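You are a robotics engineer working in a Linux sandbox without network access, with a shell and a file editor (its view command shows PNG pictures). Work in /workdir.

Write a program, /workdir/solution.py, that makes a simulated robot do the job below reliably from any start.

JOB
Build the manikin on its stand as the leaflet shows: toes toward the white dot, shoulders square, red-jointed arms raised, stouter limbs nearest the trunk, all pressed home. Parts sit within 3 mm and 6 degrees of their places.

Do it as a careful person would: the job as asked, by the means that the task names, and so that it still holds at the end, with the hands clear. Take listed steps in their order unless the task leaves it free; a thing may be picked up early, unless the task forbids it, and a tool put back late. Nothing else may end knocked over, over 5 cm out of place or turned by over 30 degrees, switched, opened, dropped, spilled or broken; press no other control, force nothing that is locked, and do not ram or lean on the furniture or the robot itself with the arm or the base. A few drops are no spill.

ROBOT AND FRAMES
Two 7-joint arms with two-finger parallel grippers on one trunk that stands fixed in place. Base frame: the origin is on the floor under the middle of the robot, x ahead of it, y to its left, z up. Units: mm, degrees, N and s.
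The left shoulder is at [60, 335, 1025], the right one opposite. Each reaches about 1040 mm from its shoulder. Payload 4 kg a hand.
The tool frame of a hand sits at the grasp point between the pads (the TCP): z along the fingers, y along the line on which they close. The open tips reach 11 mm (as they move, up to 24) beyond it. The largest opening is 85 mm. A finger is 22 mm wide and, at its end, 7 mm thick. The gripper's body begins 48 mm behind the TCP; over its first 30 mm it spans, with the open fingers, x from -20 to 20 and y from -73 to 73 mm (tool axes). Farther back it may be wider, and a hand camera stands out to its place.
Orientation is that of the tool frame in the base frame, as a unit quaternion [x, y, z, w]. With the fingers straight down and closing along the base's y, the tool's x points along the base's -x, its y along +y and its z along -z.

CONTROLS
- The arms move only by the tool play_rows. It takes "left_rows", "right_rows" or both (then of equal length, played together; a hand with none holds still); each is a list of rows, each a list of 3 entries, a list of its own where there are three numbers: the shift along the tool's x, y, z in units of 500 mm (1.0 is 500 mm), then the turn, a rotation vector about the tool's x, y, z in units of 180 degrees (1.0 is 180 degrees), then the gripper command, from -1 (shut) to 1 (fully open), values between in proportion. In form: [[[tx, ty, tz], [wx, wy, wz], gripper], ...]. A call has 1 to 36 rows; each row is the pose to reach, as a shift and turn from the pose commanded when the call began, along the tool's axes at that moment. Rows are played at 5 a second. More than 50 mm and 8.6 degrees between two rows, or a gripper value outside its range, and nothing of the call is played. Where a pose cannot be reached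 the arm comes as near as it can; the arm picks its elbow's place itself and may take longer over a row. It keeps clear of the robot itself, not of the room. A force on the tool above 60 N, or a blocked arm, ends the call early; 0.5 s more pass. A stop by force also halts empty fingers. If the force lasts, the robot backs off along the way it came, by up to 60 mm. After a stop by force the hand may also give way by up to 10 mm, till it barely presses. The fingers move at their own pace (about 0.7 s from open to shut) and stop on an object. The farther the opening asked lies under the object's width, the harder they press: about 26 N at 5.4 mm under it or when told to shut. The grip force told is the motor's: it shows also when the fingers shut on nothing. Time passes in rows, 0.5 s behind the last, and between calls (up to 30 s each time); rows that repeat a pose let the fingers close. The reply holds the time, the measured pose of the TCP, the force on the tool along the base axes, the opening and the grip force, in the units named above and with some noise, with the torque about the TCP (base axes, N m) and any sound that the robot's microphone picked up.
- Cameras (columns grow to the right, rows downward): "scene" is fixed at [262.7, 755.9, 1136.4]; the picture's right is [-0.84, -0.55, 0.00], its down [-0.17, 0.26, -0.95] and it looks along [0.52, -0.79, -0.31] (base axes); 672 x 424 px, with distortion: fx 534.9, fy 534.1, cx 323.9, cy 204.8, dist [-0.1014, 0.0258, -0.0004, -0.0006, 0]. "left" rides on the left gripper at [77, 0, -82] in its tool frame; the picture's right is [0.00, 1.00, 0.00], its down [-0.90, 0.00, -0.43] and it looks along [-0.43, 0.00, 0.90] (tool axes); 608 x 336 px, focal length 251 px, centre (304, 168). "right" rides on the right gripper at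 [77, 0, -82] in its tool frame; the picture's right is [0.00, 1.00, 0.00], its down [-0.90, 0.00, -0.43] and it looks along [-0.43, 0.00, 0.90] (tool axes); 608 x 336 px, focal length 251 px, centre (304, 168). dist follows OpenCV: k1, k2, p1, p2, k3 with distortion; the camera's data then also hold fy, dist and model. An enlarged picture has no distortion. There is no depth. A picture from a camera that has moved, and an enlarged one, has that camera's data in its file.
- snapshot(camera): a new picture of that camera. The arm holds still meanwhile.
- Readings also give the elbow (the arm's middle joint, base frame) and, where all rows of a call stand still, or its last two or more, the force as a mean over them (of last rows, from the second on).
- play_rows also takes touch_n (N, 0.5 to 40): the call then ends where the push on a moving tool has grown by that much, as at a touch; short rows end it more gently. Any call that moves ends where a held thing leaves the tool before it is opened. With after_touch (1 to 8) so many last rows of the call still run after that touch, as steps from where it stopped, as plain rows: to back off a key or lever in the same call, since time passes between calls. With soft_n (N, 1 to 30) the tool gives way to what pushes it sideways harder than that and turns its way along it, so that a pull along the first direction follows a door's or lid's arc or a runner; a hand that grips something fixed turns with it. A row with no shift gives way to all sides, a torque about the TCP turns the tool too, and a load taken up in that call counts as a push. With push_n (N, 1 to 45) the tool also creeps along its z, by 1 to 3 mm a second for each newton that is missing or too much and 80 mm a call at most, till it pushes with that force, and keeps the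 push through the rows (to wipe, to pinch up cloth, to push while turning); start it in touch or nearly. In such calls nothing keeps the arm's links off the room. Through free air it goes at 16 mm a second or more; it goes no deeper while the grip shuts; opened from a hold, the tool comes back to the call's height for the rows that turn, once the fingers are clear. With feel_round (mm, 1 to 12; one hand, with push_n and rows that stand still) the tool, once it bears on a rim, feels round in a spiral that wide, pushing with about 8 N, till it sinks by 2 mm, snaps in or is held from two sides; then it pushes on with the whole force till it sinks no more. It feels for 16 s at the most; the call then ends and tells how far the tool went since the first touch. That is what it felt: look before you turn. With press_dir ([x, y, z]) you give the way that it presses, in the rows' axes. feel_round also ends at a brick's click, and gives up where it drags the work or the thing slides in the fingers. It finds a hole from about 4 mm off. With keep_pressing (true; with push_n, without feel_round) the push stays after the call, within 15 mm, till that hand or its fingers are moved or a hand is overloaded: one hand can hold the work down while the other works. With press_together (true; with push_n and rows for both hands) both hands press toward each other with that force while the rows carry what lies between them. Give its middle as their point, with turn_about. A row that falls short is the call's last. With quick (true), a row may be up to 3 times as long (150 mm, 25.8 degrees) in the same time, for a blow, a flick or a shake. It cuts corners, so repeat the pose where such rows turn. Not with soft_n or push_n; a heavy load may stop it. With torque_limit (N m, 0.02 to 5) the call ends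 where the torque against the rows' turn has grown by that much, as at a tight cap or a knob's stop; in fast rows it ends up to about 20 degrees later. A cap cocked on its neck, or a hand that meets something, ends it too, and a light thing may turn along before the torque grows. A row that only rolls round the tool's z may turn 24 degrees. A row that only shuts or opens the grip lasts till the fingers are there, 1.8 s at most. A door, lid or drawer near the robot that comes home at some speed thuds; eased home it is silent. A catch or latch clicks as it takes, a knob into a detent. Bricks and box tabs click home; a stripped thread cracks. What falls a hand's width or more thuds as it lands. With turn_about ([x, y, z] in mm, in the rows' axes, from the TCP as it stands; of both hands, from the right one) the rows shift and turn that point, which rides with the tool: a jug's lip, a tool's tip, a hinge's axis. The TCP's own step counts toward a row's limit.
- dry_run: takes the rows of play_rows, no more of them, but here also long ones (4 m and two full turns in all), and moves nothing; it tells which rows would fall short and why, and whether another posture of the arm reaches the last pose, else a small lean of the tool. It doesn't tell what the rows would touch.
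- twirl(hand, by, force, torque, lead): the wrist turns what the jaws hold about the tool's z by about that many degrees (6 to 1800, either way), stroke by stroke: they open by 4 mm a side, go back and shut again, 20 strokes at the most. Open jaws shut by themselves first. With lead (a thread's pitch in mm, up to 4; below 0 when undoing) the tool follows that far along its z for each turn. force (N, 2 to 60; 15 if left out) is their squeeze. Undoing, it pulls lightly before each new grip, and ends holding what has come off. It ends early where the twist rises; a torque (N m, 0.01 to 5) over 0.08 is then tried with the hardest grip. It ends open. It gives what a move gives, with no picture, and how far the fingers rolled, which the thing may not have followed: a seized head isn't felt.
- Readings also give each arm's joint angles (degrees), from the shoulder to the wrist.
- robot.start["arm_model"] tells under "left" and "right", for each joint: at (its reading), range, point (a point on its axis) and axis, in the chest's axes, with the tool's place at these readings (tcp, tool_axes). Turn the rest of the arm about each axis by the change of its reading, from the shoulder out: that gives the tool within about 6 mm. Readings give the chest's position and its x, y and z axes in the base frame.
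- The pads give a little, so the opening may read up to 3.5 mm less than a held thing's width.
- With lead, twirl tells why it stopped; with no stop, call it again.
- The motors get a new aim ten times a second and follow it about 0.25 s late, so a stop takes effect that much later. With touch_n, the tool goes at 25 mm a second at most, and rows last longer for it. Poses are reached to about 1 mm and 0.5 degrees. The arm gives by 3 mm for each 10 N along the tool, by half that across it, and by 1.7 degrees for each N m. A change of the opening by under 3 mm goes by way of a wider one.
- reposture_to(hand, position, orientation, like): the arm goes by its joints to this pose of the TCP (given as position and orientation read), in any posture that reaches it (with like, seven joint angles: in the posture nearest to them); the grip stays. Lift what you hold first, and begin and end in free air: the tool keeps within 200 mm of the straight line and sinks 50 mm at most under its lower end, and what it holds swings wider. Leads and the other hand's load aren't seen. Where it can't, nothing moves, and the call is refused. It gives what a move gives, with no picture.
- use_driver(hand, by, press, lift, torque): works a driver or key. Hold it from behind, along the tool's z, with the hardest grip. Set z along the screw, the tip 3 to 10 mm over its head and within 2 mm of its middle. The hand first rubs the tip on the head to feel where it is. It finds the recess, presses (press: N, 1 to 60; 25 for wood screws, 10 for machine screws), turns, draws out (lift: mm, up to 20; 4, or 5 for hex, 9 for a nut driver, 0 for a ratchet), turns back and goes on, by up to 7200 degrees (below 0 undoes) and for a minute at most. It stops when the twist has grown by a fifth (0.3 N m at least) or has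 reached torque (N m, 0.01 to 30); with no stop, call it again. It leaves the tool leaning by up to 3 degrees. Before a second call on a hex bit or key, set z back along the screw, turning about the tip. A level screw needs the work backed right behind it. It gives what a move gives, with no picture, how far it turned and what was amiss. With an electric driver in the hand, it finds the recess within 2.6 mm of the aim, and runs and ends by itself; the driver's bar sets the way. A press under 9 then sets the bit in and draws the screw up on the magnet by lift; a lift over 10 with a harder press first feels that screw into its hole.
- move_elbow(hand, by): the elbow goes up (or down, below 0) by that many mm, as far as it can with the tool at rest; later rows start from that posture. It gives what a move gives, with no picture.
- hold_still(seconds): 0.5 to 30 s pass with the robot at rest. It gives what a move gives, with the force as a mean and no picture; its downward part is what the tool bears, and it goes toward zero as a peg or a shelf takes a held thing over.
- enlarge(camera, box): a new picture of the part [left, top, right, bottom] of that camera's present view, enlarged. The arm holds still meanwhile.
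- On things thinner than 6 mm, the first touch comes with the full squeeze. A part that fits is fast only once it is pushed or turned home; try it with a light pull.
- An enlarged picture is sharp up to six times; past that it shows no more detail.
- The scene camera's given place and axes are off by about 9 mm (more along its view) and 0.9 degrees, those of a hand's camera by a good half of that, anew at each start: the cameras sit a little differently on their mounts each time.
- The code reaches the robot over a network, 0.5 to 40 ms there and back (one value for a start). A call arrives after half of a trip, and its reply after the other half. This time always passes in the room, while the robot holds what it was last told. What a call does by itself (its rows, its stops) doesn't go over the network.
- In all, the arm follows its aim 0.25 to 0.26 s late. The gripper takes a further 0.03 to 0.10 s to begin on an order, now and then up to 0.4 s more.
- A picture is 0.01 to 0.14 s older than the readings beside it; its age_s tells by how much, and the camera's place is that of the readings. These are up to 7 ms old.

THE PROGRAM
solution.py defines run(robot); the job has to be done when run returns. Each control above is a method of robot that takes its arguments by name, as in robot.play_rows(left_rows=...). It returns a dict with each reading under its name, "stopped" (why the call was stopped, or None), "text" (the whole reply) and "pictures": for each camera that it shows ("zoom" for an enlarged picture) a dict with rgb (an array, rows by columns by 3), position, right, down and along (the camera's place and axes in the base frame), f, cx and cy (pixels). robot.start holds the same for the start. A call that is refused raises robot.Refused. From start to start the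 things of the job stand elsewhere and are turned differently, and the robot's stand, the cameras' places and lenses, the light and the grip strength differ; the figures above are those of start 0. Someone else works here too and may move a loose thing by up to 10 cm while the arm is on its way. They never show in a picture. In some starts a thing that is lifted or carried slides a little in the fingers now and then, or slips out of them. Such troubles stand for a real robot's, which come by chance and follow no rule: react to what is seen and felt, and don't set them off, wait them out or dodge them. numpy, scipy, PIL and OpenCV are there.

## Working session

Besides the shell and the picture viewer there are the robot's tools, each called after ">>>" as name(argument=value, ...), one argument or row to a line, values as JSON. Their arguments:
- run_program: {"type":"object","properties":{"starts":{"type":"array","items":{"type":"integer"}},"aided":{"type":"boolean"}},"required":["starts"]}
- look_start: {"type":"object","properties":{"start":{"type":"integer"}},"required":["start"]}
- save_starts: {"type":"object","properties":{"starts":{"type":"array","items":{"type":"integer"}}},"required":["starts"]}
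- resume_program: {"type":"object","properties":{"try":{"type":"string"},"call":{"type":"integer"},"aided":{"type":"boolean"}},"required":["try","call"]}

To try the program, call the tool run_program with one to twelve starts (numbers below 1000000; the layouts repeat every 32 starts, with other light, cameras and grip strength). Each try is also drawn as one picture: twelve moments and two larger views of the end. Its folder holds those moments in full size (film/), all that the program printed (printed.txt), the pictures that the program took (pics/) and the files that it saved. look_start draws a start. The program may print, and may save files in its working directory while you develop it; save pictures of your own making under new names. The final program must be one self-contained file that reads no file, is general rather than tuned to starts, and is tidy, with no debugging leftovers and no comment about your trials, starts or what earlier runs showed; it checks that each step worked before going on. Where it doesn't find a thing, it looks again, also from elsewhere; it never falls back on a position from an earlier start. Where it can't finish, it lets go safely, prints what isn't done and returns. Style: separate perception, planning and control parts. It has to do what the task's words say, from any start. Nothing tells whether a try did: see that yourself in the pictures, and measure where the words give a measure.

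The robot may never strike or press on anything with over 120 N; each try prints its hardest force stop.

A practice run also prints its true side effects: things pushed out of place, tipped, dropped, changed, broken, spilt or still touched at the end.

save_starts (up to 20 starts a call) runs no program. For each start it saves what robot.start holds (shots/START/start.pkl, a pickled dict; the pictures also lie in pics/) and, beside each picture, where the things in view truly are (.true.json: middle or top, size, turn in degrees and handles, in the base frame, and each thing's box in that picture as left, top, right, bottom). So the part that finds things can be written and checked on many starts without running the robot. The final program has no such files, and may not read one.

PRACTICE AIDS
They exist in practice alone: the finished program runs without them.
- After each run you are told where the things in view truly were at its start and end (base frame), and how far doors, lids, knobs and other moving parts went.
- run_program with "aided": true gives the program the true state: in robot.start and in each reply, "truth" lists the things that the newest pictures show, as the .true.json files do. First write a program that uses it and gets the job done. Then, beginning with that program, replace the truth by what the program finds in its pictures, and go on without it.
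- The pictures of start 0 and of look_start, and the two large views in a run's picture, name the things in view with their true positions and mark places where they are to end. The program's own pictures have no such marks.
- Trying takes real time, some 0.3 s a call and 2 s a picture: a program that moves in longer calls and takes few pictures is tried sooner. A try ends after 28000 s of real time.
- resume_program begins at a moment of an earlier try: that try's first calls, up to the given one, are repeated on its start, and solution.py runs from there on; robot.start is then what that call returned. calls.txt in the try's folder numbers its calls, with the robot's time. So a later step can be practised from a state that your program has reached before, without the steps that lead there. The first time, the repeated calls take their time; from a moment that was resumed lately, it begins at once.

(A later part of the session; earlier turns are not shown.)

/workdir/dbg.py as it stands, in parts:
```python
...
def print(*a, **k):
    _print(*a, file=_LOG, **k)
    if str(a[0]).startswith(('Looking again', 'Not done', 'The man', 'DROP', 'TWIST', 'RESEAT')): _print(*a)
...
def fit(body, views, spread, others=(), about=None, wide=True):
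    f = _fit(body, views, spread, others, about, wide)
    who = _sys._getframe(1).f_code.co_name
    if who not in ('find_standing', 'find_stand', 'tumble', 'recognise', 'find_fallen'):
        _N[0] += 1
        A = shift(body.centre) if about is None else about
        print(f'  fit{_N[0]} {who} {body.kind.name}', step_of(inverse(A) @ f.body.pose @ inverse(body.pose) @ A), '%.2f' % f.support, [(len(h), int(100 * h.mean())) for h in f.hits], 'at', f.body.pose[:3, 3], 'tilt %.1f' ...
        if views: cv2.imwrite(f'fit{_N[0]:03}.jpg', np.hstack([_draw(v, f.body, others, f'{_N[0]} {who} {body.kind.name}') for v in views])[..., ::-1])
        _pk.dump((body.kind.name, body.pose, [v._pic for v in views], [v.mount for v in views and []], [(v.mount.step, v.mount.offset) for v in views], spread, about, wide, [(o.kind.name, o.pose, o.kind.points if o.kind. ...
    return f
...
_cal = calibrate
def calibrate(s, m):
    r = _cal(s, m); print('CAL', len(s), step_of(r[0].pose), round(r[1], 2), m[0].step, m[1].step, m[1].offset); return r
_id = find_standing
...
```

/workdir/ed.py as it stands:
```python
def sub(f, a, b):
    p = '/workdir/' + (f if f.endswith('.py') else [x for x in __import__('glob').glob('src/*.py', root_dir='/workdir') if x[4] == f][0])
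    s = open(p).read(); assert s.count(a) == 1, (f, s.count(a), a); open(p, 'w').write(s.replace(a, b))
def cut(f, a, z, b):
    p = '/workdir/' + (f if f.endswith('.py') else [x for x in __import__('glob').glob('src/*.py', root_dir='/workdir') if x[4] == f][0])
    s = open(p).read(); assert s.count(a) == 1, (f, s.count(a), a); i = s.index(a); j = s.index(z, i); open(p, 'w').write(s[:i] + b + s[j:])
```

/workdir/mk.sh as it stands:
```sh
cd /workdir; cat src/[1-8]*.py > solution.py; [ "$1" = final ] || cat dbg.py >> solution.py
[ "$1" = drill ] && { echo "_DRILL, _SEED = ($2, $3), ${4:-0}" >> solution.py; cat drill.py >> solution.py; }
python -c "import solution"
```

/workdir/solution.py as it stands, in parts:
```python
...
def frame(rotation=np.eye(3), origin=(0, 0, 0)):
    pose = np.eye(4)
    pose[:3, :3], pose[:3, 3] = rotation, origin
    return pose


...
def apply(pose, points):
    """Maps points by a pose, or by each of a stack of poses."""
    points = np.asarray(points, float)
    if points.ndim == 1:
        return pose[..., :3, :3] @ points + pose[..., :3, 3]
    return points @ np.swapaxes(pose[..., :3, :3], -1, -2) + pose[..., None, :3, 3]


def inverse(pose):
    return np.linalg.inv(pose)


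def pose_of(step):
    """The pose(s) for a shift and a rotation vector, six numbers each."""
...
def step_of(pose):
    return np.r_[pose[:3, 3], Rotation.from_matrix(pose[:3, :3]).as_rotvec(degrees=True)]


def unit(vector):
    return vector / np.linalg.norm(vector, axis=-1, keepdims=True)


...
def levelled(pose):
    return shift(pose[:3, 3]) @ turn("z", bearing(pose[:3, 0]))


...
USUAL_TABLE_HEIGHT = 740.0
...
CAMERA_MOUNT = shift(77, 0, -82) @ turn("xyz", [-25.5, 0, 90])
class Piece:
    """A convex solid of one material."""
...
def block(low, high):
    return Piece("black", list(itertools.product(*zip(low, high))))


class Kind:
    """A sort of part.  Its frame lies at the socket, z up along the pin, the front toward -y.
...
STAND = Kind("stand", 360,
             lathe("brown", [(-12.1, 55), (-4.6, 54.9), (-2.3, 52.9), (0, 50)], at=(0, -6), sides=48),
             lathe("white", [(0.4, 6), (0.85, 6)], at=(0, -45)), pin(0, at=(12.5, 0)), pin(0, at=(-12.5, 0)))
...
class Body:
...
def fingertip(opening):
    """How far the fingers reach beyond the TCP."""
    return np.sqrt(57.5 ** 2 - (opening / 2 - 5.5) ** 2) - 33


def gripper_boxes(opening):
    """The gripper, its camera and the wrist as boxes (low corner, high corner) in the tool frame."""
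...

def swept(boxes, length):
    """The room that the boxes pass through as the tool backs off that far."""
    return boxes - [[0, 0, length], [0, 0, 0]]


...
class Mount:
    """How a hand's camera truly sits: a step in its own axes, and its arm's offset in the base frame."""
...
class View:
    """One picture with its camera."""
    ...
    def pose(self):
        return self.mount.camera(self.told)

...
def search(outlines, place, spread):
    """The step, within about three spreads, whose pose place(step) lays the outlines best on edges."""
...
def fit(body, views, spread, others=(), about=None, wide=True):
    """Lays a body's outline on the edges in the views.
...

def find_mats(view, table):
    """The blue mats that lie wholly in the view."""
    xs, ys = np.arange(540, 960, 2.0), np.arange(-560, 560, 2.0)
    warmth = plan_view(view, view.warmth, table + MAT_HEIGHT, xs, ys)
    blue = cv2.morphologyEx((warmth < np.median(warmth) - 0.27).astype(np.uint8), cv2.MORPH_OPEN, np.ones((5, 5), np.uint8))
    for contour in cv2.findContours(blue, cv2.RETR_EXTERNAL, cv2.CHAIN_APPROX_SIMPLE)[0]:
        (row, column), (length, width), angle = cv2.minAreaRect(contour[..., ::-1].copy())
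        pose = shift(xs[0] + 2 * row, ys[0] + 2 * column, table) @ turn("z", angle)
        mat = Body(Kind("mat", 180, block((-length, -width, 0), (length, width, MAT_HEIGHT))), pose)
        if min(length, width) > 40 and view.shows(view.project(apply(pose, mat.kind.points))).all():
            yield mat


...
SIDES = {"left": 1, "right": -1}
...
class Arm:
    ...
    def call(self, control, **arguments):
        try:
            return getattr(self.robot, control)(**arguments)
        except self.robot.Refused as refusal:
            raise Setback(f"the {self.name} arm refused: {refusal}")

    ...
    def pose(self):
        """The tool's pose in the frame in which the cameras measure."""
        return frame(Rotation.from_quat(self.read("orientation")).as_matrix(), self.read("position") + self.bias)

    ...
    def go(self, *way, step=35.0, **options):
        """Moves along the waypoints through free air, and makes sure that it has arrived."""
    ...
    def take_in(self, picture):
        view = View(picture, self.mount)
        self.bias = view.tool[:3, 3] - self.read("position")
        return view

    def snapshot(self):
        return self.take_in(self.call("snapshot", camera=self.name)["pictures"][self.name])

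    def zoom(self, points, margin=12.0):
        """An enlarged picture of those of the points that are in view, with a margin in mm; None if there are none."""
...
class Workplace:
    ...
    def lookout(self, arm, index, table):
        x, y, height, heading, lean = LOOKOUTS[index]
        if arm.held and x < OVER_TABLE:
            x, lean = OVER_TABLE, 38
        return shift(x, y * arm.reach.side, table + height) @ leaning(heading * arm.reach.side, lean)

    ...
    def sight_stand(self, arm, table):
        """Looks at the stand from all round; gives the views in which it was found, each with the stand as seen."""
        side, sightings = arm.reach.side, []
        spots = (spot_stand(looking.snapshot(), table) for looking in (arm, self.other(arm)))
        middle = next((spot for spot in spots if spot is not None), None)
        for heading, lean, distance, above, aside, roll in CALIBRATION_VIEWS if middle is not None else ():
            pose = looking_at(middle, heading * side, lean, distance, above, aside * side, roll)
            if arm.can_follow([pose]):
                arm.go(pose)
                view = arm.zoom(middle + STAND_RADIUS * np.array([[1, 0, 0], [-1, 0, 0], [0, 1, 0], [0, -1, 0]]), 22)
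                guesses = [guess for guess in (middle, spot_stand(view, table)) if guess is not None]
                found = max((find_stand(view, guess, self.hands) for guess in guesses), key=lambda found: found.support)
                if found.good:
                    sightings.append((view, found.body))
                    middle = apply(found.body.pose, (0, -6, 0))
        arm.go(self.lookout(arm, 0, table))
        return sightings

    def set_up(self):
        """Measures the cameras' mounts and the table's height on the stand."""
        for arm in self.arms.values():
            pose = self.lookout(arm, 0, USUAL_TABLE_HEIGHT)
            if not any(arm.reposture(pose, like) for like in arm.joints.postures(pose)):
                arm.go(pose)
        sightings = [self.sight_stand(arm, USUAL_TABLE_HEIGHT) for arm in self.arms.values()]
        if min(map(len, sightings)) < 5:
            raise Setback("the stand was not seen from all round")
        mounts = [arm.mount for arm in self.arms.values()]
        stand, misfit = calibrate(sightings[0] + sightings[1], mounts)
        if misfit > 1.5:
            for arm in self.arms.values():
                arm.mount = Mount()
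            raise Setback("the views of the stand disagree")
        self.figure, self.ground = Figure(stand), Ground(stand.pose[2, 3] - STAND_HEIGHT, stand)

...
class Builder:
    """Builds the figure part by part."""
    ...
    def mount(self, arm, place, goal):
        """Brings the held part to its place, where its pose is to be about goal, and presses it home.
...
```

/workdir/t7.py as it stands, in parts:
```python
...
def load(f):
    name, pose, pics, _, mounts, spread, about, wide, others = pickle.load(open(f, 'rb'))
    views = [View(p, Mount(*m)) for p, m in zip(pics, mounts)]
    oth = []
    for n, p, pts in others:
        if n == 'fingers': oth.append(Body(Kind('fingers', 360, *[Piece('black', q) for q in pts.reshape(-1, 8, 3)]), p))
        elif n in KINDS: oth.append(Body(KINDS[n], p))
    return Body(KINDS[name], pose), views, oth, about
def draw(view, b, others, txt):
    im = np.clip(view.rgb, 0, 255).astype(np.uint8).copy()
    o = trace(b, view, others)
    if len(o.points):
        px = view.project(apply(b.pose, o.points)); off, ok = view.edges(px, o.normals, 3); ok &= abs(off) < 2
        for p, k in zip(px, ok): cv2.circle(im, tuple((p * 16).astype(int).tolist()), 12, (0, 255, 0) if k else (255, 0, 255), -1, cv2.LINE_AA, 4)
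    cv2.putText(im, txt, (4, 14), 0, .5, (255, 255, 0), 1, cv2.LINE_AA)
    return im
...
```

```bash
cd /workdir && cat > t24.py <<'EOF'
import pickle, glob, re
from solution import *
from t7 import draw
np.set_printoptions(precision=2, suppress=True, linewidth=170)
CAL={}
for f in glob.glob('runs/03[45]*/log.txt'):
    for l in open(f):
        if l.startswith('CAL'):
            a=[np.array(x.split(),float) for x in re.findall(r'\[(.*?)\]',l)]
            CAL[int(re.search(r'start(\d+)',f)[1])]=a[1:3]
pickle.dump(CAL,open('cal.pkl','wb'))
tip=fingertip(85.2)
def pads(th=7):
    return Kind('pads',360,block((-11,42.6,tip-37.5),(11,42.6+th,tip)),block((-11,-42.6-th,tip-37.5),(11,-42.6,tip)))
T=[];D=[]
for n in sorted(CAL):
    try: s=pickle.load(open(f'shots/{n}/start.pkl','rb'))
    except FileNotFoundError: continue
    for i,name in enumerate(SIDES):
        v=View(s['pictures'][name],Mount(CAL[n][i]))
        tool=v.tool
        oth=[Body(Kind('f',360,*[block(*b) for b in gripper_boxes(85.2)[[3,7,8]]]),tool)]
        f=fit(Body(pads(),tool),[v],[2,2,2,0,0,0],oth,tool)
        d=(inverse(tool)@f.body.pose)[:3,3]; dc=CAMERA_MOUNT[:3,:3].T@d
        print(n,name,CAL[n][i][:3],d,dc,'%.2f'%f.support); D.append(dc)
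        if len(T)<6:
            pic=dict(s['pictures'][name]); pic['rgb']=cv2.resize(pic['rgb'],None,fx=2.4,fy=2.4,interpolation=cv2.INTER_CUBIC)
            for k in ('f','cx','cy'): pic[k]*=2.4
            T.append(draw(View(pic,v.mount),f.body,oth,'')[450:,350:1110])
print(np.median(D,0),np.std(D,0))
cv2.imwrite('v/a.png',np.vstack([np.hstack(T[i:i+2]) for i in range(0,6,2)])[...,::-1])
EOF
sleep 20; python t24.py
```

```text
4 left [-1.06 -0.78 -3.01] [-0.36 -0.33 -0.53] [-0.33  0.55 -0.32] 0.87
4 right [-1.92 -0.22 -2.21] [ 0.21  0.17 -0.69] [ 0.17  0.11 -0.71] 0.82
5 left [-2.21 -3.21 -5.  ] [-0.64 -0.12  0.04] [-0.12  0.56  0.31] 0.96
5 right [-3.43 -0.09  0.29] [-0.02  0.18 -0.51] [ 0.18  0.24 -0.46] 0.97
6 left [ 1.37 -4.73  9.96] [ 0.25  0.25 -0.35] [ 0.25 -0.08 -0.42] 0.84
6 right [5.4  0.68 4.44] [-0.23  0.24 -0.49] [ 0.24  0.42 -0.35] 0.91
7 left [ 1.93  3.47 -8.  ] [-0.07  0.04 -0.93] [ 0.04  0.47 -0.81] 0.90
7 right [-2.13 -0.87  4.64] [-0.31 -0.28 -0.68] [-0.28  0.58 -0.48] 0.84
10 left [ 1.9   4.63 -9.66] [-0.64  0.37 -0.36] [ 0.37  0.74 -0.05] 0.82
10 right [ 4.54 -0.12  2.41] [ 0.47  0.2  -0.44] [ 0.2  -0.24 -0.6 ] 0.82
11 left [-0.09  3.98 -5.83] [-0.09 -0.02 -0.36] [-0.02  0.23 -0.28] 0.85
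11 right [ 2.92 -2.2   3.41] [ 0.    0.1  -0.48] [ 0.1   0.2  -0.43] 0.77
12 left [ 2.56  2.98 -3.89] [-0.24  0.45 -0.79] [ 0.45  0.56 -0.61] 0.88
12 right [ 0.12 -3.45 -4.16] [-0.82  0.02 -0.14] [0.02 0.8  0.23] 0.88
13 left [8.79 2.67 6.01] [ 0.42 -0.14 -0.79] [-0.14 -0.04 -0.9 ] 0.88
13 right [2.05 1.27 2.93] [-0.47 -0.31  0.05] [-0.31  0.4   0.24] 0.88
15 left [-3.89  4.08 -3.  ] [ 0.42 -0.19 -0.45] [-0.19 -0.18 -0.59] 0.78
15 right [ 2.96 -1.1   2.53] [ 0.15  0.03 -0.85] [ 0.03  0.23 -0.83] 0.89
17 left [-0.85  2.11  1.34] [-0.05 -0.46 -0.52] [-0.46  0.27 -0.45] 0.81
17 right [ 3.12  4.35 13.87] [-0.   -0.44 -0.25] [-0.44  0.11 -0.22] 0.77
32 left [  3.94  -2.39 -11.1 ] [-0.15 -0.3  -0.41] [-0.3   0.31 -0.3 ] 0.88
32 right [-1.59  0.35 -8.93] [-0.12  0.09 -0.57] [ 0.09  0.36 -0.47] 0.80
33 left [ 3.89 -4.72 -0.89] [ 0.19 -0.8  -0.18] [-0.8  -0.09 -0.24] 0.89
33 right [2.27 1.59 1.56] [ 0.29 -0.18 -0.08] [-0.18 -0.23 -0.2 ] 0.84
36 left [ 3.43  4.63 -2.16] [-0.3   0.35 -0.3 ] [ 0.35  0.41 -0.14] 0.84
36 right [2.68 1.67 9.81] [-0.64 -0.36 -0.19] [-0.36  0.66  0.1 ] 0.83
37 left [ 1.9  -3.21  3.02] [ 0.93 -0.41 -0.52] [-0.41 -0.62 -0.87] 0.84
37 right [-1.91 -0.95 -2.8 ] [ 0.18  0.18 -0.01] [ 0.18 -0.16 -0.09] 0.83
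44 left [ 1.17 -3.64 -3.42] [-0.66 -0.48 -0.44] [-0.48  0.78 -0.12] 0.91
44 right [-1.46 -2.89 -4.22] [ 0.13  0.37 -0.86] [ 0.37  0.25 -0.83] 0.86
45 left [-0.61 -0.37  2.74] [ 0.2  -0.49 -0.78] [-0.49  0.15 -0.79] 0.89
45 right [8.84 0.23 0.91] [-0.04 -0.3   0.04] [-0.3   0.02  0.05] 0.75
46 left [  2.94  -3.1  -16.01] [ 1.2  -0.31 -3.19] [-0.31  0.29 -3.39] 0.88
46 right [-2.63 -1.64  5.04] [ 0.09 -0.4  -0.64] [-0.4   0.19 -0.61] 0.91
47 left [ 4.72 -3.    1.68] [ 0.34 -0.3  -0.2 ] [-0.3  -0.22 -0.32] 0.88
47 right [-2.98 -2.38 -1.21] [-0.65  0.11  0.41] [0.11 0.41 0.65] 0.87
48 left [-0.92 -1.04  5.61] [ 0.21  0.33 -0.37] [ 0.33 -0.03 -0.43] 0.90
48 right [-3.18  2.09 -0.07] [ 0.14  0.   -0.29] [ 0.    0.   -0.32] 0.87
49 left [ 3.89  4.43 -3.24] [ 0.66 -0.31 -0.55] [-0.31 -0.36 -0.78] 0.78
49 right [ 5.61  1.05 -1.62] [-0.24  0.21 -0.78] [ 0.21  0.55 -0.6 ] 0.88
50 left [ 0.32 -0.68  6.58] [ 0.71 -0.36 -0.63] [-0.36 -0.37 -0.87] 0.88
50 right [ 0.94  8.71 -1.13] [-2.72 -0.14 -1.85] [-0.14  3.25 -0.5 ] 0.76
51 left [ 2.47 -4.06 -6.58] [ 0.02 -0.53 -0.29] [-0.53  0.11 -0.27] 0.93
51 right [ 3.76 -2.91 -4.51] [-0.65 -0.33  0.11] [-0.33  0.54  0.38] 0.88
[-0.14  0.24 -0.43] [0.3  0.56 0.58]
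```

View /workdir/v/a.png

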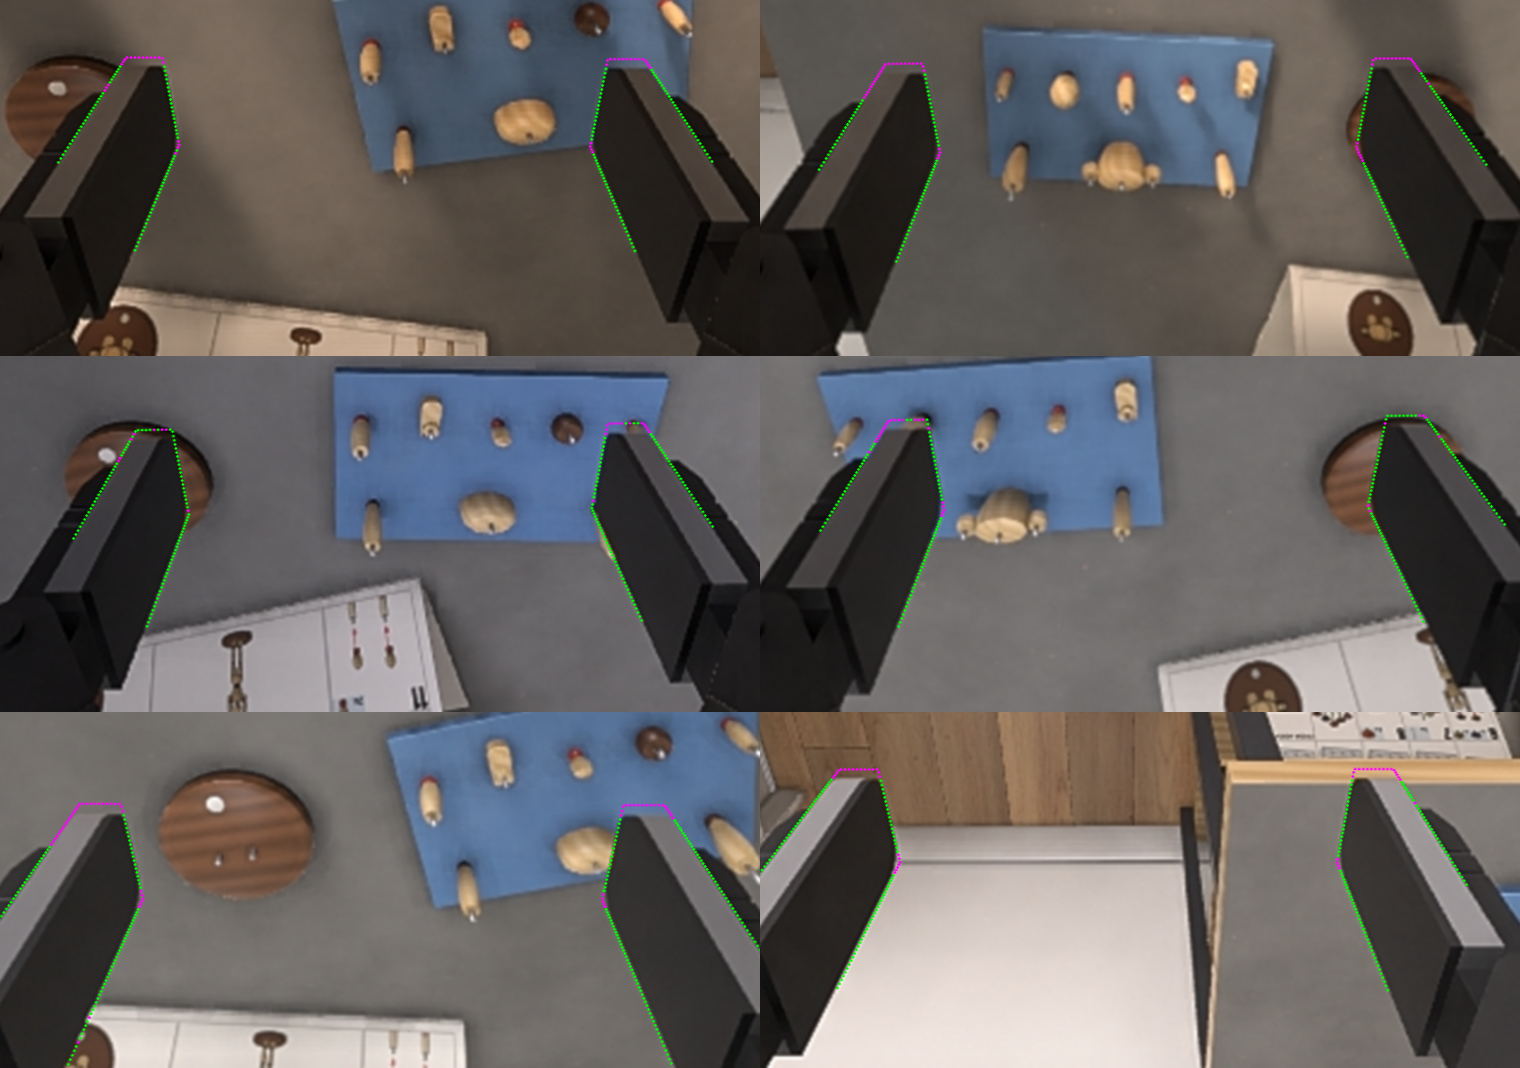

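```bash
cd /workdir && cat > t24.py <<'EOF'
import pickle, glob, re, sys
from solution import *
from t7 import draw
np.set_printoptions(precision=2, suppress=True, linewidth=170)
CAL=pickle.load(open('cal.pkl','rb'))
def pad(side, r, th, dz):
    tip=fingertip(85)+dz
    arc=[(s*(11-r+r*np.cos(a)), tip-r+r*np.sin(a)) for s in (1,-1) for a in np.linspace(0,np.pi/2,5)]+[(11,tip-37.5),(-11,tip-37.5)]
    return Piece('black',[(x,side*y,z) for x,z in arc for y in (42.6,42.6+th)])
oth=[Body(Kind('f',360,*[block(*b) for b in gripper_boxes(85.2)[[3,7,8]]]),np.eye(4))]
for r,th,dz in ((3,7,0),(2.5,7,-0.4),(3.5,6.7,0)):
  K=Kind('pads',360,pad(1,r,th,dz),pad(-1,r,th,dz))
  D=[];S=[]
  for n in sorted(CAL):
    s=pickle.load(open(f'shots/{n}/start.pkl','rb'))
    for i,name in enumerate(SIDES):
        v=View(s['pictures'][name],Mount()); 
        if n==4 and r==3: print(step_of(inverse(CAMERA_MOUNT)@inverse(frame(Rotation.from_quat(s[name+'_orientation']).as_matrix(),s[name+'_position']))@v.told))
        v.told=CAMERA_MOUNT
        f=fit(Body(K,np.eye(4)),[v],[4,4,4,0,0,0],oth)
        q=apply(inverse(CAMERA_MOUNT)@f.body.pose,(0,0,0))
        d=apply(CAMERA_MOUNT@pose_of(CAL[n][i]),q)
        D.append(d);S.append(f.support)
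        if abs(d).max()>1.1: print(n,name,d,'%.2f'%f.support)
  D=np.array(D);print(r,th,dz,np.median(D,0),1.48*np.median(abs(D-np.median(D,0)),0),np.mean(S),np.min(S))
EOF
time python t24.py
```

```text
[0.5  0.1  0.49 0.03 0.02 0.05]
[-0.25  0.3   1.69  0.    0.09 -0.03]
4 right [ 0.21  0.33 -1.45] 0.92
7 left [-0.01  0.13 -1.26] 1.00
10 left [-0.49  0.55 -1.58] 0.75
12 left [-0.27  0.28 -1.25] 0.97
13 left [ 0.23 -0.09 -1.26] 1.00
15 left [ 0.43 -0.24 -1.1 ] 0.94
32 left [-0.23 -0.32 -1.2 ] 0.93
32 right [-0.15  0.16 -1.19] 0.91
44 right [ 0.02  0.49 -1.36] 0.98
46 left [ 1.34 -0.46 -4.46] 0.92
50 right [-2.73 -0.3  -2.86] 0.99
3 7 0 [-0.06 -0.17 -0.78] [0.4  0.43 0.57] 0.9410942034163464 0.7524752475247525
10 left [-0.51  0.55 -1.25] 0.77
44 right [-0.01  0.49 -1.18] 0.98
46 left [ 1.31 -0.47 -4.14] 0.92
50 right [-2.75 -0.31 -2.68] 0.95
2.5 7 -0.4 [-0.06 -0.17 -0.48] [0.4  0.41 0.55] 0.9384152252474134 0.7722772277227723
4 right [ 0.51  0.36 -1.47] 0.89
7 left [ 0.29  0.14 -1.3 ] 0.99
10 left [-0.22  0.59 -1.52] 0.78
12 left [ 0.02  0.27 -1.39] 0.98
13 left [ 0.55 -0.07 -1.27] 0.99
15 left [ 0.72 -0.27 -1.17] 0.94
37 left [ 1.12 -0.38 -0.76] 0.90
44 right [ 0.34  0.49 -1.36] 0.99
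46 left [ 1.64 -0.46 -4.22] 0.93
50 right [-2.46 -0.3  -2.83] 0.99
3.5 6.7 0 [ 0.26 -0.19 -0.8 ] [0.37 0.42 0.5 ] 0.9414992275683123 0.7821782178217822
real	0m35.736s
user	0m33.236s
sys	0m2.676s
```

```bash
cd /workdir && cp -r src src_v35 && python - <<'EOF'
from ed import *
sub('1', '''def swept(boxes, length):''', '''def pad(side):
    """A finger's end, with its rounded corners, in the frame of the fully open tool."""
    tip, arc = fingertip(85) - 0.8, np.linspace(0, np.pi / 2, 5)
    rim = [(8 + 3 * np.cos(angle), tip - 3 + 3 * np.sin(angle)) for angle in arc] + [(11, tip - 37)]
    return Piece("black", [(way * x, side * y, z) for x, z in rim for way in (1, -1) for y in (42.6, 49.6)])


def swept(boxes, length):''')
cut('3', 'def calibrate(', 'def find_mats(', '''def find_tool(pictures):
    """Where the TCP lies in a hand camera's frame, by its pictures of the fully open fingers; None if they don't tell."""
    views = [View(picture, Mount()) for picture in pictures]
    for view in views:
        view.told = CAMERA_MOUNT
    knuckles = Body(Kind("knuckles", 360, *[block(*box) for box in gripper_boxes(85)[[3, 7, 8]]]), np.eye(4))
    found = fit(Body(Kind("pads", 360, pad(1), pad(-1)), np.eye(4)), views, [4, 4, 4, 0, 0, 0], [knuckles])
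    return apply(inverse(CAMERA_MOUNT), found.body.pose[:3, 3]) if found.support > 0.75 else None


def calibrate(sightings, tools, mounts):
    """Sets the mounts so that all sightings (view, fitted stand) and the TCPs as seen agree; gives the stand and the misfit.

    The light can make the stand look a little near or far to a camera, so that is estimated too."""
    seen = [inverse(view.pose) @ stand.pose for view, stand in sightings]
    level = levelled(sightings[0][1].pose)

    def misses(x):
        mounts[0].step, mounts[1].step, mounts[1].offset = x[:6], x[6:12], x[12:15]
        stand = level @ pose_of([*x[17:20], 0, 0, x[20]])
        out = [x[:17] / (([5] * 3 + [0.4] * 3) * 2 + [1] * 5)]
        out += [apply(CAMERA_MOUNT @ pose_of(mount.step), tool) / 0.25 for mount, tool in zip(mounts, tools) if tool is not None]
        for (view, _), relative in zip(sightings, seen):
            found = view.pose @ relative
            miss, ray = found[:3, 3] - stand[:3, 3], unit(stand[:3, 3] - view.pose[:3, 3])
            out += [np.cross(ray, miss) / 0.15, [ray @ miss - x[15 + (view.mount is mounts[1])]],
                    step_of(inverse(stand) @ found)[3:] / (0.6, 0.6, 0.25)]
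        return np.concatenate(out)

    start = np.r_[mounts[0].step, mounts[1].step, mounts[1].offset, np.zeros(6)]
    x = least_squares(misses, least_squares(misses, start).x, loss="soft_l1", f_scale=1.5).x
    return Body(STAND, level @ pose_of([*x[17:20], 0, 0, x[20]])), np.sqrt(np.mean(misses(x) ** 2))


''')
sub('5', '''    def snapshot(self):
        return self.take_in(self.call("snapshot", camera=self.name)["pictures"][self.name])
''', '''    def picture(self):
        return self.call("snapshot", camera=self.name)["pictures"][self.name]

    def snapshot(self):
        return self.take_in(self.picture())
''')
sub('6', '''gives the views in which it was found, each with the stand as seen."""
        side, sightings = arm.reach.side, []''', '''gives the views in which it was found, each with the stand as seen,
        and where the arm's camera has seen its own tool meanwhile."""
        side, sightings, pictures = arm.reach.side, [], [arm.picture()]''')
sub('6', '''                arm.go(pose)
                view = arm.zoom(middle + STAND''', '''                arm.go(pose)
                pictures += [arm.picture()] if roll else []
                view = arm.zoom(middle + STAND''')
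sub('6', '''        arm.go(self.lookout(arm, 0, table))
        return sightings
''', '''        arm.go(self.lookout(arm, 0, table))
        return sightings, find_tool(pictures)
''')
sub('6', '''        sightings = [self.sight_stand(arm, USUAL_TABLE_HEIGHT) for arm in self.arms.values()]''',
 '''        sightings, tools = zip(*[self.sight_stand(arm, USUAL_TABLE_HEIGHT) for arm in self.arms.values()])''')
sub('6', 'calibrate(sightings[0] + sightings[1], mounts)', 'calibrate(sightings[0] + sightings[1], tools, mounts)')
sub('dbg.py', '''def calibrate(s, m):
    r = _cal(s, m); print('CAL', len(s), step_of(r[0].pose), round(r[1], 2), m[0].step, m[1].step, m[1].offset); return r''',
'''def calibrate(s, t, m):
    _pk.dump(([(v._pic, v.mount is m[1], b.pose) for v, b in s], t), open('cal.pkl', 'wb'))
    r = _cal(s, t, m); print('CAL', len(s), step_of(r[0].pose), round(r[1], 2), m[0].step, m[1].step, m[1].offset, [None if q is None else apply(CAMERA_MOUNT @ pose_of(k.step), q) for q, k in zip(t, m)]); return r''')
sub('dbg.py', "'recognise', 'find_fallen'", "'recognise', 'find_fallen', 'find_tool'")
EOF
sh mk.sh && cat >> solution.py <<'EOF'
def _b(s):
    s.work.set_up()
Builder.build = _b
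Builder.finish = lambda s: None
EOF
python -c "import solution"
```

```text
(no output)
```

>>> run_program(
  starts=[46,50,47,33,10,17,4,44],
  aided=true,
)

```text
start 46: the program ran to its end; ended at 91 s after 54 calls; force stops 0; side effects: none; picture: runs/037_start46/film.png
truly, at the start (base frame, mm): manikin stand middle [731.0, -47.0, 753.0], turned -97.0 degrees; manikin hip block middle [740.0, 280.0, 764.0], turned -75.0 degrees; manikin foot middle [669.0, 209.0, 759.0], turned -75.0 degrees; manikin shin middle [763.0, 193.0, 775.0], turned -75.0 degrees; manikin thigh middle [716.0, 367.0, 779.0], turned -75.0 degrees; manikin foot middle [648.0, -206.0, 759.0], turned -77.0 degrees; manikin shin middle [736.0, -197.0, 775.0], turned -77.0 degrees; manikin thigh middle [775.0, -372.0, 779.0], turned -77.0 degrees; manikin waist ball middle [649.0, 307.0, 760.0], turned -75.0 degrees; manikin chest middle [755.0, -285.0, 772.0], turned -77.0 degrees; manikin head middle [688.0, -351.0, 767.0], turned -77.0 degrees; manikin upper arm middle [689.0, 162.0, 771.0], turned -75.0 degrees; manikin forearm middle [636.0, 355.0, 768.0], turned -75.0 degrees; manikin hand middle [662.0, 259.0, 762.0], turned -75.0 degrees; manikin upper arm middle [677.0, -302.0, 771.0], turned -77.0 degrees; manikin forearm middle [699.0, -400.0, 768.0], turned -77.0 degrees
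truly, at the end (base frame, mm): manikin stand middle [731.0, -47.0, 753.0], turned -97.0 degrees; manikin hip block middle [740.0, 280.0, 764.0], turned -75.0 degrees; manikin foot middle [669.0, 209.0, 759.0], turned -75.0 degrees; manikin shin middle [763.0, 193.0, 775.0], turned -75.0 degrees; manikin thigh middle [716.0, 367.0, 779.0], turned -75.0 degrees; manikin foot middle [648.0, -206.0, 759.0], turned -77.0 degrees; manikin shin middle [736.0, -197.0, 775.0], turned -77.0 degrees; manikin thigh middle [775.0, -372.0, 779.0], turned -77.0 degrees; manikin waist ball middle [649.0, 307.0, 760.0], turned -75.0 degrees; manikin chest middle [755.0, -285.0, 772.0], turned -77.0 degrees; manikin head middle [688.0, -351.0, 767.0], turned -77.0 degrees; manikin upper arm middle [689.0, 162.0, 771.0], turned -75.0 degrees; manikin forearm middle [636.0, 355.0, 768.0], turned -75.0 degrees; manikin hand middle [662.0, 259.0, 762.0], turned -75.0 degrees; manikin upper arm middle [677.0, -302.0, 771.0], turned -77.0 degrees; manikin forearm middle [699.0, -400.0, 768.0], turned -77.0 degrees

start 50: the program ran to its end; ended at 90 s after 54 calls; force stops 0; side effects: none; picture: runs/037_start50/film.png
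truly, at the start (base frame, mm): manikin stand middle [756.0, -4.0, 753.0], turned -85.0 degrees; manikin hip block middle [754.0, 283.0, 764.0], turned -83.0 degrees; manikin foot middle [673.0, 223.0, 759.0], turned -83.0 degrees; manikin shin middle [764.0, 193.0, 775.0], turned -83.0 degrees; manikin thigh middle [743.0, 372.0, 779.0], turned -83.0 degrees; manikin foot middle [672.0, -204.0, 759.0], turned -96.0 degrees; manikin shin middle [758.0, -223.0, 775.0], turned -96.0 degrees; manikin thigh middle [740.0, -402.0, 779.0], turned -96.0 degrees; manikin waist ball middle [669.0, 323.0, 760.0], turned -83.0 degrees; manikin chest middle [749.0, -312.0, 772.0], turned -96.0 degrees; manikin head middle [664.0, -354.0, 767.0], turned -96.0 degrees; manikin upper arm middle [686.0, 174.0, 771.0], turned -83.0 degrees; manikin forearm middle [663.0, 373.0, 768.0], turned -83.0 degrees; manikin hand middle [674.0, 274.0, 762.0], turned -83.0 degrees; manikin upper arm middle [669.0, -305.0, 771.0], turned -96.0 degrees; manikin forearm middle [660.0, -404.0, 768.0], turned -96.0 degrees
truly, at the end (base frame, mm): manikin stand middle [756.0, -4.0, 753.0], turned -85.0 degrees; manikin hip block middle [754.0, 283.0, 764.0], turned -83.0 degrees; manikin shin middle [764.0, 193.0, 775.0], turned -83.0 degrees; manikin thigh middle [743.0, 372.0, 779.0], turned -83.0 degrees; manikin foot middle [672.0, -204.0, 759.0], turned -96.0 degrees; manikin shin middle [758.0, -223.0, 775.0], turned -96.0 degrees; manikin thigh middle [740.0, -402.0, 779.0], turned -96.0 degrees; manikin chest middle [749.0, -312.0, 772.0], turned -96.0 degrees; manikin head middle [664.0, -354.0, 767.0], turned -96.0 degrees; manikin upper arm middle [686.0, 174.0, 771.0], turned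 -83.0 degrees; manikin upper arm middle [669.0, -305.0, 771.0], turned -96.0 degrees; manikin forearm middle [660.0, -404.0, 768.0], turned -96.0 degrees; manikin hand middle [674.0, -255.0, 762.0], turned -96.0 degrees; manikin parts board middle [709.0, -309.0, 748.0], turned -96.0 degrees; manikin parts board middle [714.0, 278.0, 748.0], turned -83.0 degrees

start 47: the program ran to its end; ended at 87 s after 55 calls; force stops 0; side effects: none; picture: runs/037_start47/film.png
truly, at the start (base frame, mm): manikin stand middle [744.0, -53.0, 753.0], turned -113.0 degrees; manikin hip block middle [756.0, 267.0, 764.0], turned -97.0 degrees; manikin foot middle [663.0, 228.0, 759.0], turned -97.0 degrees; manikin shin middle [745.0, 177.0, 775.0], turned -97.0 degrees; manikin thigh middle [767.0, 356.0, 779.0], turned -97.0 degrees; manikin foot middle [688.0, -198.0, 759.0], turned -94.0 degrees; manikin shin middle [774.0, -215.0, 775.0], turned -94.0 degrees; manikin thigh middle [760.0, -395.0, 779.0], turned -94.0 degrees; manikin waist ball middle [683.0, 326.0, 760.0], turned -97.0 degrees; manikin chest middle [767.0, -305.0, 772.0], turned -94.0 degrees; manikin head middle [683.0, -348.0, 767.0], turned -94.0 degrees; manikin upper arm middle [664.0, 177.0, 771.0], turned -97.0 degrees; manikin forearm middle [689.0, 376.0, 768.0], turned -97.0 degrees; manikin hand middle [676.0, 277.0, 762.0], turned -97.0 degrees; manikin upper arm middle [687.0, -299.0, 771.0], turned -94.0 degrees; manikin forearm middle [679.0, -398.0, 768.0], turned -94.0 degrees
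truly, at the end (base frame, mm): manikin stand middle [744.0, -53.0, 753.0], turned -113.0 degrees; manikin foot middle [663.0, 228.0, 759.0], turned -97.0 degrees; manikin shin middle [745.0, 177.0, 775.0], turned -97.0 degrees; manikin foot middle [688.0, -198.0, 759.0], turned -94.0 degrees; manikin shin middle [774.0, -215.0, 775.0], turned -94.0 degrees; manikin thigh middle [760.0, -395.0, 779.0], turned -94.0 degrees; manikin chest middle [767.0, -305.0, 772.0], turned -94.0 degrees; manikin head middle [683.0, -348.0, 767.0], turned -94.0 degrees; manikin upper arm middle [664.0, 177.0, 771.0], turned -97.0 degrees; manikin upper arm middle [687.0, -299.0, 771.0], turned -94.0 degrees; manikin forearm middle [679.0, -398.0, 768.0], turned -94.0 degrees; manikin hand middle [691.0, -249.0, 762.0], turned -94.0 degrees; manikin parts board middle [716.0, 272.0, 748.0], turned -97.0 degrees; manikin parts board middle [727.0, -302.0, 748.0], turned -94.0 degrees

start 33: the program ran to its end; ended at 93 s after 54 calls; force stops 0; side effects: none; picture: runs/037_start33/film.png
truly, at the start (base frame, mm): manikin stand middle [755.0, -56.0, 753.0], turned -92.0 degrees; manikin hip block middle [756.0, 286.0, 764.0], turned -81.0 degrees; manikin foot middle [678.0, 223.0, 759.0], turned -81.0 degrees; manikin shin middle [771.0, 197.0, 775.0], turned -81.0 degrees; manikin thigh middle [742.0, 375.0, 779.0], turned -81.0 degrees; manikin foot middle [671.0, -202.0, 759.0], turned -93.0 degrees; manikin shin middle [757.0, -217.0, 775.0], turned -93.0 degrees; manikin thigh middle [748.0, -397.0, 779.0], turned -93.0 degrees; manikin waist ball middle [669.0, 323.0, 760.0], turned -81.0 degrees; manikin chest middle [753.0, -307.0,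 772.0], turned -93.0 degrees; manikin head middle [670.0, -352.0, 767.0], turned -93.0 degrees; manikin upper arm middle [693.0, 174.0, 771.0], turned -81.0 degrees; manikin forearm middle [661.0, 372.0, 768.0], turned -81.0 degrees; manikin hand middle [677.0, 273.0, 762.0], turned -81.0 degrees; manikin upper arm middle [673.0, -303.0, 771.0], turned -93.0 degrees; manikin forearm middle [668.0, -402.0, 768.0], turned -93.0 degrees
truly, at the end (base frame, mm): manikin stand middle [755.0, -56.0, 753.0], turned -92.0 degrees; manikin foot middle [678.0, 223.0, 759.0], turned -81.0 degrees; manikin shin middle [771.0, 197.0, 775.0], turned -81.0 degrees; manikin foot middle [671.0, -202.0, 759.0], turned -93.0 degrees; manikin shin middle [757.0, -217.0, 775.0], turned -93.0 degrees; manikin thigh middle [748.0, -397.0, 779.0], turned -93.0 degrees; manikin chest middle [753.0, -307.0, 772.0], turned -93.0 degrees; manikin head middle [670.0, -352.0, 767.0], turned -93.0 degrees; manikin upper arm middle [693.0, 174.0, 771.0], turned -81.0 degrees; manikin upper arm middle [673.0, -303.0, 771.0], turned -93.0 degrees; manikin forearm middle [668.0, -402.0, 768.0], turned -93.0 degrees; manikin hand middle [675.0, -253.0, 762.0], turned -93.0 degrees; manikin parts board middle [713.0, -305.0, 748.0], turned -93.0 degrees; manikin parts board middle [717.0, 280.0, 748.0], turned -81.0 degrees

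start 10: the program ran to its end; ended at 97 s after 57 calls; force stops 0; side effects: none; picture: runs/037_start10/film.png
truly, at the start (base frame, mm): manikin stand middle [743.0, -10.0, 753.0], turned -101.0 degrees; manikin hip block middle [776.0, 271.0, 764.0], turned -91.0 degrees; manikin foot middle [688.0, 222.0, 759.0], turned -91.0 degrees; manikin shin middle [775.0, 181.0, 775.0], turned -91.0 degrees; manikin thigh middle [777.0, 361.0, 779.0], turned -91.0 degrees; manikin foot middle [657.0, -190.0, 759.0], turned -86.0 degrees; manikin shin middle [745.0, -194.0, 775.0], turned -86.0 degrees; manikin thigh middle [757.0, -374.0, 779.0], turned -86.0 degrees; manikin waist ball middle [697.0, 322.0, 760.0], turned -91.0 degrees; manikin chest middle [751.0, -284.0, 772.0], turned -86.0 degrees; manikin head middle [674.0, -339.0, 767.0], turned -86.0 degrees; manikin upper arm middle [695.0, 172.0, 771.0], turned -91.0 degrees; manikin forearm middle [697.0, 372.0, 768.0], turned -91.0 degrees; manikin hand middle [696.0, 272.0, 762.0], turned -91.0 degrees; manikin upper arm middle [671.0, -290.0, 771.0], turned -86.0 degrees; manikin forearm middle [678.0, -389.0, 768.0], turned -86.0 degrees
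truly, at the end (base frame, mm): manikin stand middle [743.0, -10.0, 753.0], turned -101.0 degrees; manikin shin middle [775.0, 181.0, 775.0], turned -91.0 degrees; manikin foot middle [657.0, -190.0, 759.0], turned -86.0 degrees; manikin shin middle [745.0, -194.0, 775.0], turned -86.0 degrees; manikin thigh middle [757.0, -374.0, 779.0], turned -86.0 degrees; manikin chest middle [751.0, -284.0, 772.0], turned -86.0 degrees; manikin head middle [674.0, -339.0, 767.0], turned -86.0 degrees; manikin upper arm middle [695.0, 172.0, 771.0], turned -91.0 degrees; manikin upper arm middle [671.0, -290.0, 771.0], turned -86.0 degrees; manikin forearm middle [678.0, -389.0, 768.0], turned -86.0 degrees; manikin hand middle [668.0, -240.0, 762.0], turned -86.0 degrees; manikin parts board middle [711.0, -287.0, 748.0], turned -86.0 degrees; manikin parts board middle [736.0, 271.0, 748.0], turned -91.0 degrees

start 17: the program ran to its end; ended at 91 s after 54 calls; force stops 0; side effects: none; picture: runs/037_start17/film.png
truly, at the start (base frame, mm): manikin stand middle [748.0, -10.0, 753.0], turned -107.0 degrees; manikin hip block middle [763.0, 283.0, 764.0], turned -87.0 degrees; manikin foot middle [679.0, 229.0, 759.0], turned -87.0 degrees; manikin shin middle [768.0, 193.0, 775.0], turned -87.0 degrees; manikin thigh middle [759.0, 373.0, 779.0], turned -87.0 degrees; manikin foot middle [690.0, -213.0, 759.0], turned -91.0 degrees; manikin shin middle [778.0, -224.0, 775.0], turned -91.0 degrees; manikin thigh middle [775.0, -404.0, 779.0], turned -91.0 degrees; manikin waist ball middle [681.0, 329.0, 760.0], turned -87.0 degrees; manikin chest middle [776.0, -314.0, 772.0], turned -91.0 degrees; manikin head middle [696.0, -363.0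, 767.0], turned -91.0 degrees; manikin upper arm middle [688.0, 179.0, 771.0], turned -87.0 degrees; manikin forearm middle [679.0, 379.0, 768.0], turned -87.0 degrees; manikin hand middle [683.0, 279.0, 762.0], turned -87.0 degrees; manikin upper arm middle [696.0, -313.0, 771.0], turned -91.0 degrees; manikin forearm middle [695.0, -413.0, 768.0], turned -91.0 degrees
truly, at the end (base frame, mm): manikin stand middle [748.0, -10.0, 753.0], turned -107.0 degrees; manikin hip block middle [763.0, 283.0, 764.0], turned -87.0 degrees; manikin foot middle [679.0, 229.0, 759.0], turned -87.0 degrees; manikin shin middle [768.0, 193.0, 775.0], turned -87.0 degrees; manikin thigh middle [759.0, 373.0, 779.0], turned -87.0 degrees; manikin foot middle [690.0, -213.0, 759.0], turned -91.0 degrees; manikin shin middle [778.0, -224.0, 775.0], turned -91.0 degrees; manikin thigh middle [775.0, -404.0, 779.0], turned -91.0 degrees; manikin waist ball middle [681.0, 329.0, 760.0], turned -87.0 degrees; manikin chest middle [776.0, -314.0, 772.0], turned -91.0 degrees; manikin head middle [696.0, -363.0, 767.0], turned -91.0 degrees; manikin upper arm middle [688.0, 179.0, 771.0], turned -87.0 degrees; manikin forearm middle [679.0, 379.0, 768.0], turned -87.0 degrees; manikin hand middle [683.0, 279.0, 762.0], turned -87.0 degrees; manikin upper arm middle [696.0, -313.0, 771.0], turned -91.0 degrees; manikin forearm middle [695.0, -413.0, 768.0], turned -91.0 degrees

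start 4: the program ran to its end; ended at 93 s after 56 calls; force stops 0; side effects: none; picture: runs/037_start4/film.png
truly, at the start (base frame, mm): manikin stand middle [749.0, -56.0, 753.0], turned -82.0 degrees; manikin hip block middle [740.0, 273.0, 764.0], turned -80.0 degrees; manikin foot middle [663.0, 209.0, 759.0], turned -80.0 degrees; manikin shin middle [756.0, 184.0, 775.0], turned -80.0 degrees; manikin thigh middle [725.0, 362.0, 779.0], turned -80.0 degrees; manikin foot middle [689.0, -209.0, 759.0], turned -94.0 degrees; manikin shin middle [776.0, -225.0, 775.0], turned -94.0 degrees; manikin thigh middle [762.0, -405.0, 779.0], turned -94.0 degrees; manikin waist ball middle [653.0, 309.0, 760.0], turned -80.0 degrees; manikin chest middle [769.0, -315.0, 772.0], turned -94.0 degrees; manikin head middle [686.0, -359.0, 767.0], turned -94.0 degrees; manikin upper arm middle [679.0, 161.0, 771.0], turned -80.0 degrees; manikin forearm middle [644.0, 358.0, 768.0], turned -80.0 degrees; manikin hand middle [661.0, 259.0, 762.0], turned -80.0 degrees; manikin upper arm middle [689.0, -309.0, 771.0], turned -94.0 degrees; manikin forearm middle [682.0, -409.0, 768.0], turned -94.0 degrees
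truly, at the end (base frame, mm): manikin stand middle [749.0, -56.0, 753.0], turned -82.0 degrees; manikin hip block middle [740.0, 273.0, 764.0], turned -80.0 degrees; manikin foot middle [663.0, 209.0, 759.0], turned -80.0 degrees; manikin shin middle [756.0, 184.0, 775.0], turned -80.0 degrees; manikin thigh middle [725.0, 362.0, 779.0], turned -80.0 degrees; manikin foot middle [689.0, -209.0, 759.0], turned -94.0 degrees; manikin shin middle [776.0, -225.0, 775.0], turned -94.0 degrees; manikin thigh middle [762.0, -405.0, 779.0], turned -94.0 degrees; manikin waist ball middle [653.0, 309.0, 760.0], turned -80.0 degrees; manikin chest middle [769.0, -315.0, 772.0], turned -94.0 degrees; manikin head middle [686.0, -359.0, 767.0], turned -94.0 degrees; manikin upper arm middle [679.0, 161.0, 771.0], turned -80.0 degrees; manikin forearm middle [644.0, 358.0, 768.0], turned -80.0 degrees; manikin hand middle [661.0, 259.0, 762.0], turned -80.0 degrees; manikin upper arm middle [689.0, -309.0, 771.0], turned -94.0 degrees; manikin forearm middle [682.0, -409.0, 768.0], turned -94.0 degrees

start 44: the program ran to its end; ended at 93 s after 56 calls; force stops 0; side effects: none; picture: runs/037_start44/film.png
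truly, at the start (base frame, mm): manikin stand middle [735.0, -44.0, 753.0], turned -87.0 degrees; manikin hip block middle [758.0, 288.0, 764.0], turned -85.0 degrees; manikin foot middle [676.0, 231.0, 759.0], turned -85.0 degrees; manikin shin middle [766.0, 199.0, 775.0], turned -85.0 degrees; manikin thigh middle [751.0, 378.0, 779.0], turned -85.0 degrees; manikin foot middle [681.0, -173.0, 759.0], turned -101.0 degrees; manikin shin middle [765.0, -199.0, 775.0], turned -101.0 degrees; manikin thigh middle [732.0, -376.0, 779.0], turned -101.0 degrees; manikin waist ball middle [674.0, 331.0, 760.0], turned -85.0 degrees; manikin chest middle [748.0, -287.0, 772.0], turned -101.0 degrees; manikin head middle [660.0, -321.0, 767.0], turned -101.0 degrees; manikin upper arm middle [687.0, 182.0, 771.0], turned -85.0 degrees; manikin forearm middle [670.0, 381.0, 768.0], turned -85.0 degrees; manikin hand middle [679.0, 282.0, 762.0], turned -85.0 degrees; manikin upper arm middle [670.0, -272.0, 771.0], turned -101.0 degrees; manikin forearm middle [651.0, -371.0, 768.0], turned -101.0 degrees
truly, at the end (base frame, mm): manikin stand middle [735.0, -44.0, 753.0], turned -87.0 degrees; manikin shin middle [766.0, 199.0, 775.0], turned -85.0 degrees; manikin foot middle [681.0, -173.0, 759.0], turned -101.0 degrees; manikin shin middle [765.0, -199.0, 775.0], turned -101.0 degrees; manikin thigh middle [732.0, -376.0, 779.0], turned -101.0 degrees; manikin chest middle [748.0, -287.0, 772.0], turned -101.0 degrees; manikin head middle [660.0, -321.0, 767.0], turned -101.0 degrees; manikin upper arm middle [670.0, -272.0, 771.0], turned -101.0 degrees; manikin forearm middle [651.0, -371.0, 768.0], turned -101.0 degrees; manikin hand middle [679.0, -223.0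, 762.0], turned -101.0 degrees; manikin parts board middle [709.0, -280.0, 748.0], turned -101.0 degrees; manikin parts board middle [718.0, 285.0, 748.0], turned -85.0 degrees
```

```bash
cd /workdir; grep -H "^CAL" runs/037*/log.txt | sed 's/log.txt://; s/array//g' | cut -c1-260; sh mk.sh final
```

```text
runs/037_start10/CAL 14 [ 748.62  -11.35  757.41   -0.     -0.   -100.74] 0.87 [ 1.8   3.93 -9.48  0.05  0.84  0.49] [ 4.68  0.39  2.52  0.43  0.07 -0.11] [-0.72 -0.49  0.18] [([-0.19,  0.64, -0.21]), ([0.09, 0.42, 0.07])]
runs/037_start17/CAL 14 [ 753.27  -10.75  757.49   -0.     -0.   -107.26] 0.66 [-0.86  2.15  1.2  -0.27 -0.13  0.4 ] [ 3.51  4.5  13.6  -0.25 -0.26 -0.4 ] [-0.23 -0.18  0.35] [([-0.09, -0.23,  0.04]), ([-0.17, -0.29,  0.  ])]
runs/037_start33/CAL 14 [761.78 -56.3  757.3   -0.    -0.   -92.31] 1.02 [ 5.   -4.39 -1.24  0.34 -0.1  -0.23] [ 2.35  2.12  1.18  0.02  0.02 -0.23] [0.67 0.66 0.89] [([ 0.17, -0.08, -0.01]), ([-0.01,  0.04,  0.05])]
runs/037_start4/CAL 14 [755.28 -55.03 757.87   0.     0.   -82.01] 0.61 [-0.96 -1.13 -3.08 -0.45 -0.17 -0.21] [-2.11 -0.03 -1.74  0.33  0.33  0.62] [-0.66  0.45  0.97] [([-0.15, -0.16, -0.14]), ([-0.01,  0.18,  0.07])]
runs/037_start44/CAL 14 [740.8  -43.79 758.05   0.     0.   -86.69] 0.9 [ 1.6  -4.33 -3.56 -0.81 -0.19 -0.21] [-1.91 -2.73 -3.99 -0.36 -0.09  0.28] [-0.33 -0.42  1.58] [([-0.3 , -0.23, -0.02]), ([-0.08,  0.16, -0.12])]
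runs/037_start46/CAL 14 [736.29 -47.77 757.73  -0.    -0.   -97.13] 0.97 [  3.15  -2.24 -14.25   0.19   0.33  -0.11] [-2.04 -1.7   5.22  0.08 -0.24 -0.17] [ 0.48 -0.49  0.27] [([ 0.12, -0.24, -1.82]), ([-0.04, -0.06,  0.02])]
runs/037_start47/CAL 14 [ 749.18  -55.32  757.65   -0.     -0.   -113.38] 0.96 [ 5.04 -2.11  1.32  0.15 -0.28 -0.57] [-2.9  -2.79 -2.32 -0.11 -0.34 -0.28] [-0.22  0.68  1.02] [([ 0.02, -0.1 ,  0.05]), ([0.04, 0.03, 0.07])]
runs/037_start50/CAL 14 [761.93  -3.13 757.28   0.     0.   -84.71] 1.5 [ 0.96 -0.01  6.76  0.38  0.49  0.01] [ 1.36  7.25  0.02 -0.38 -0.61 -0.51] [ 0.69 -0.33  0.74] [([ 0.22, -0.15,  0.09]), ([-2.34, -0.13, -0.75])]
```

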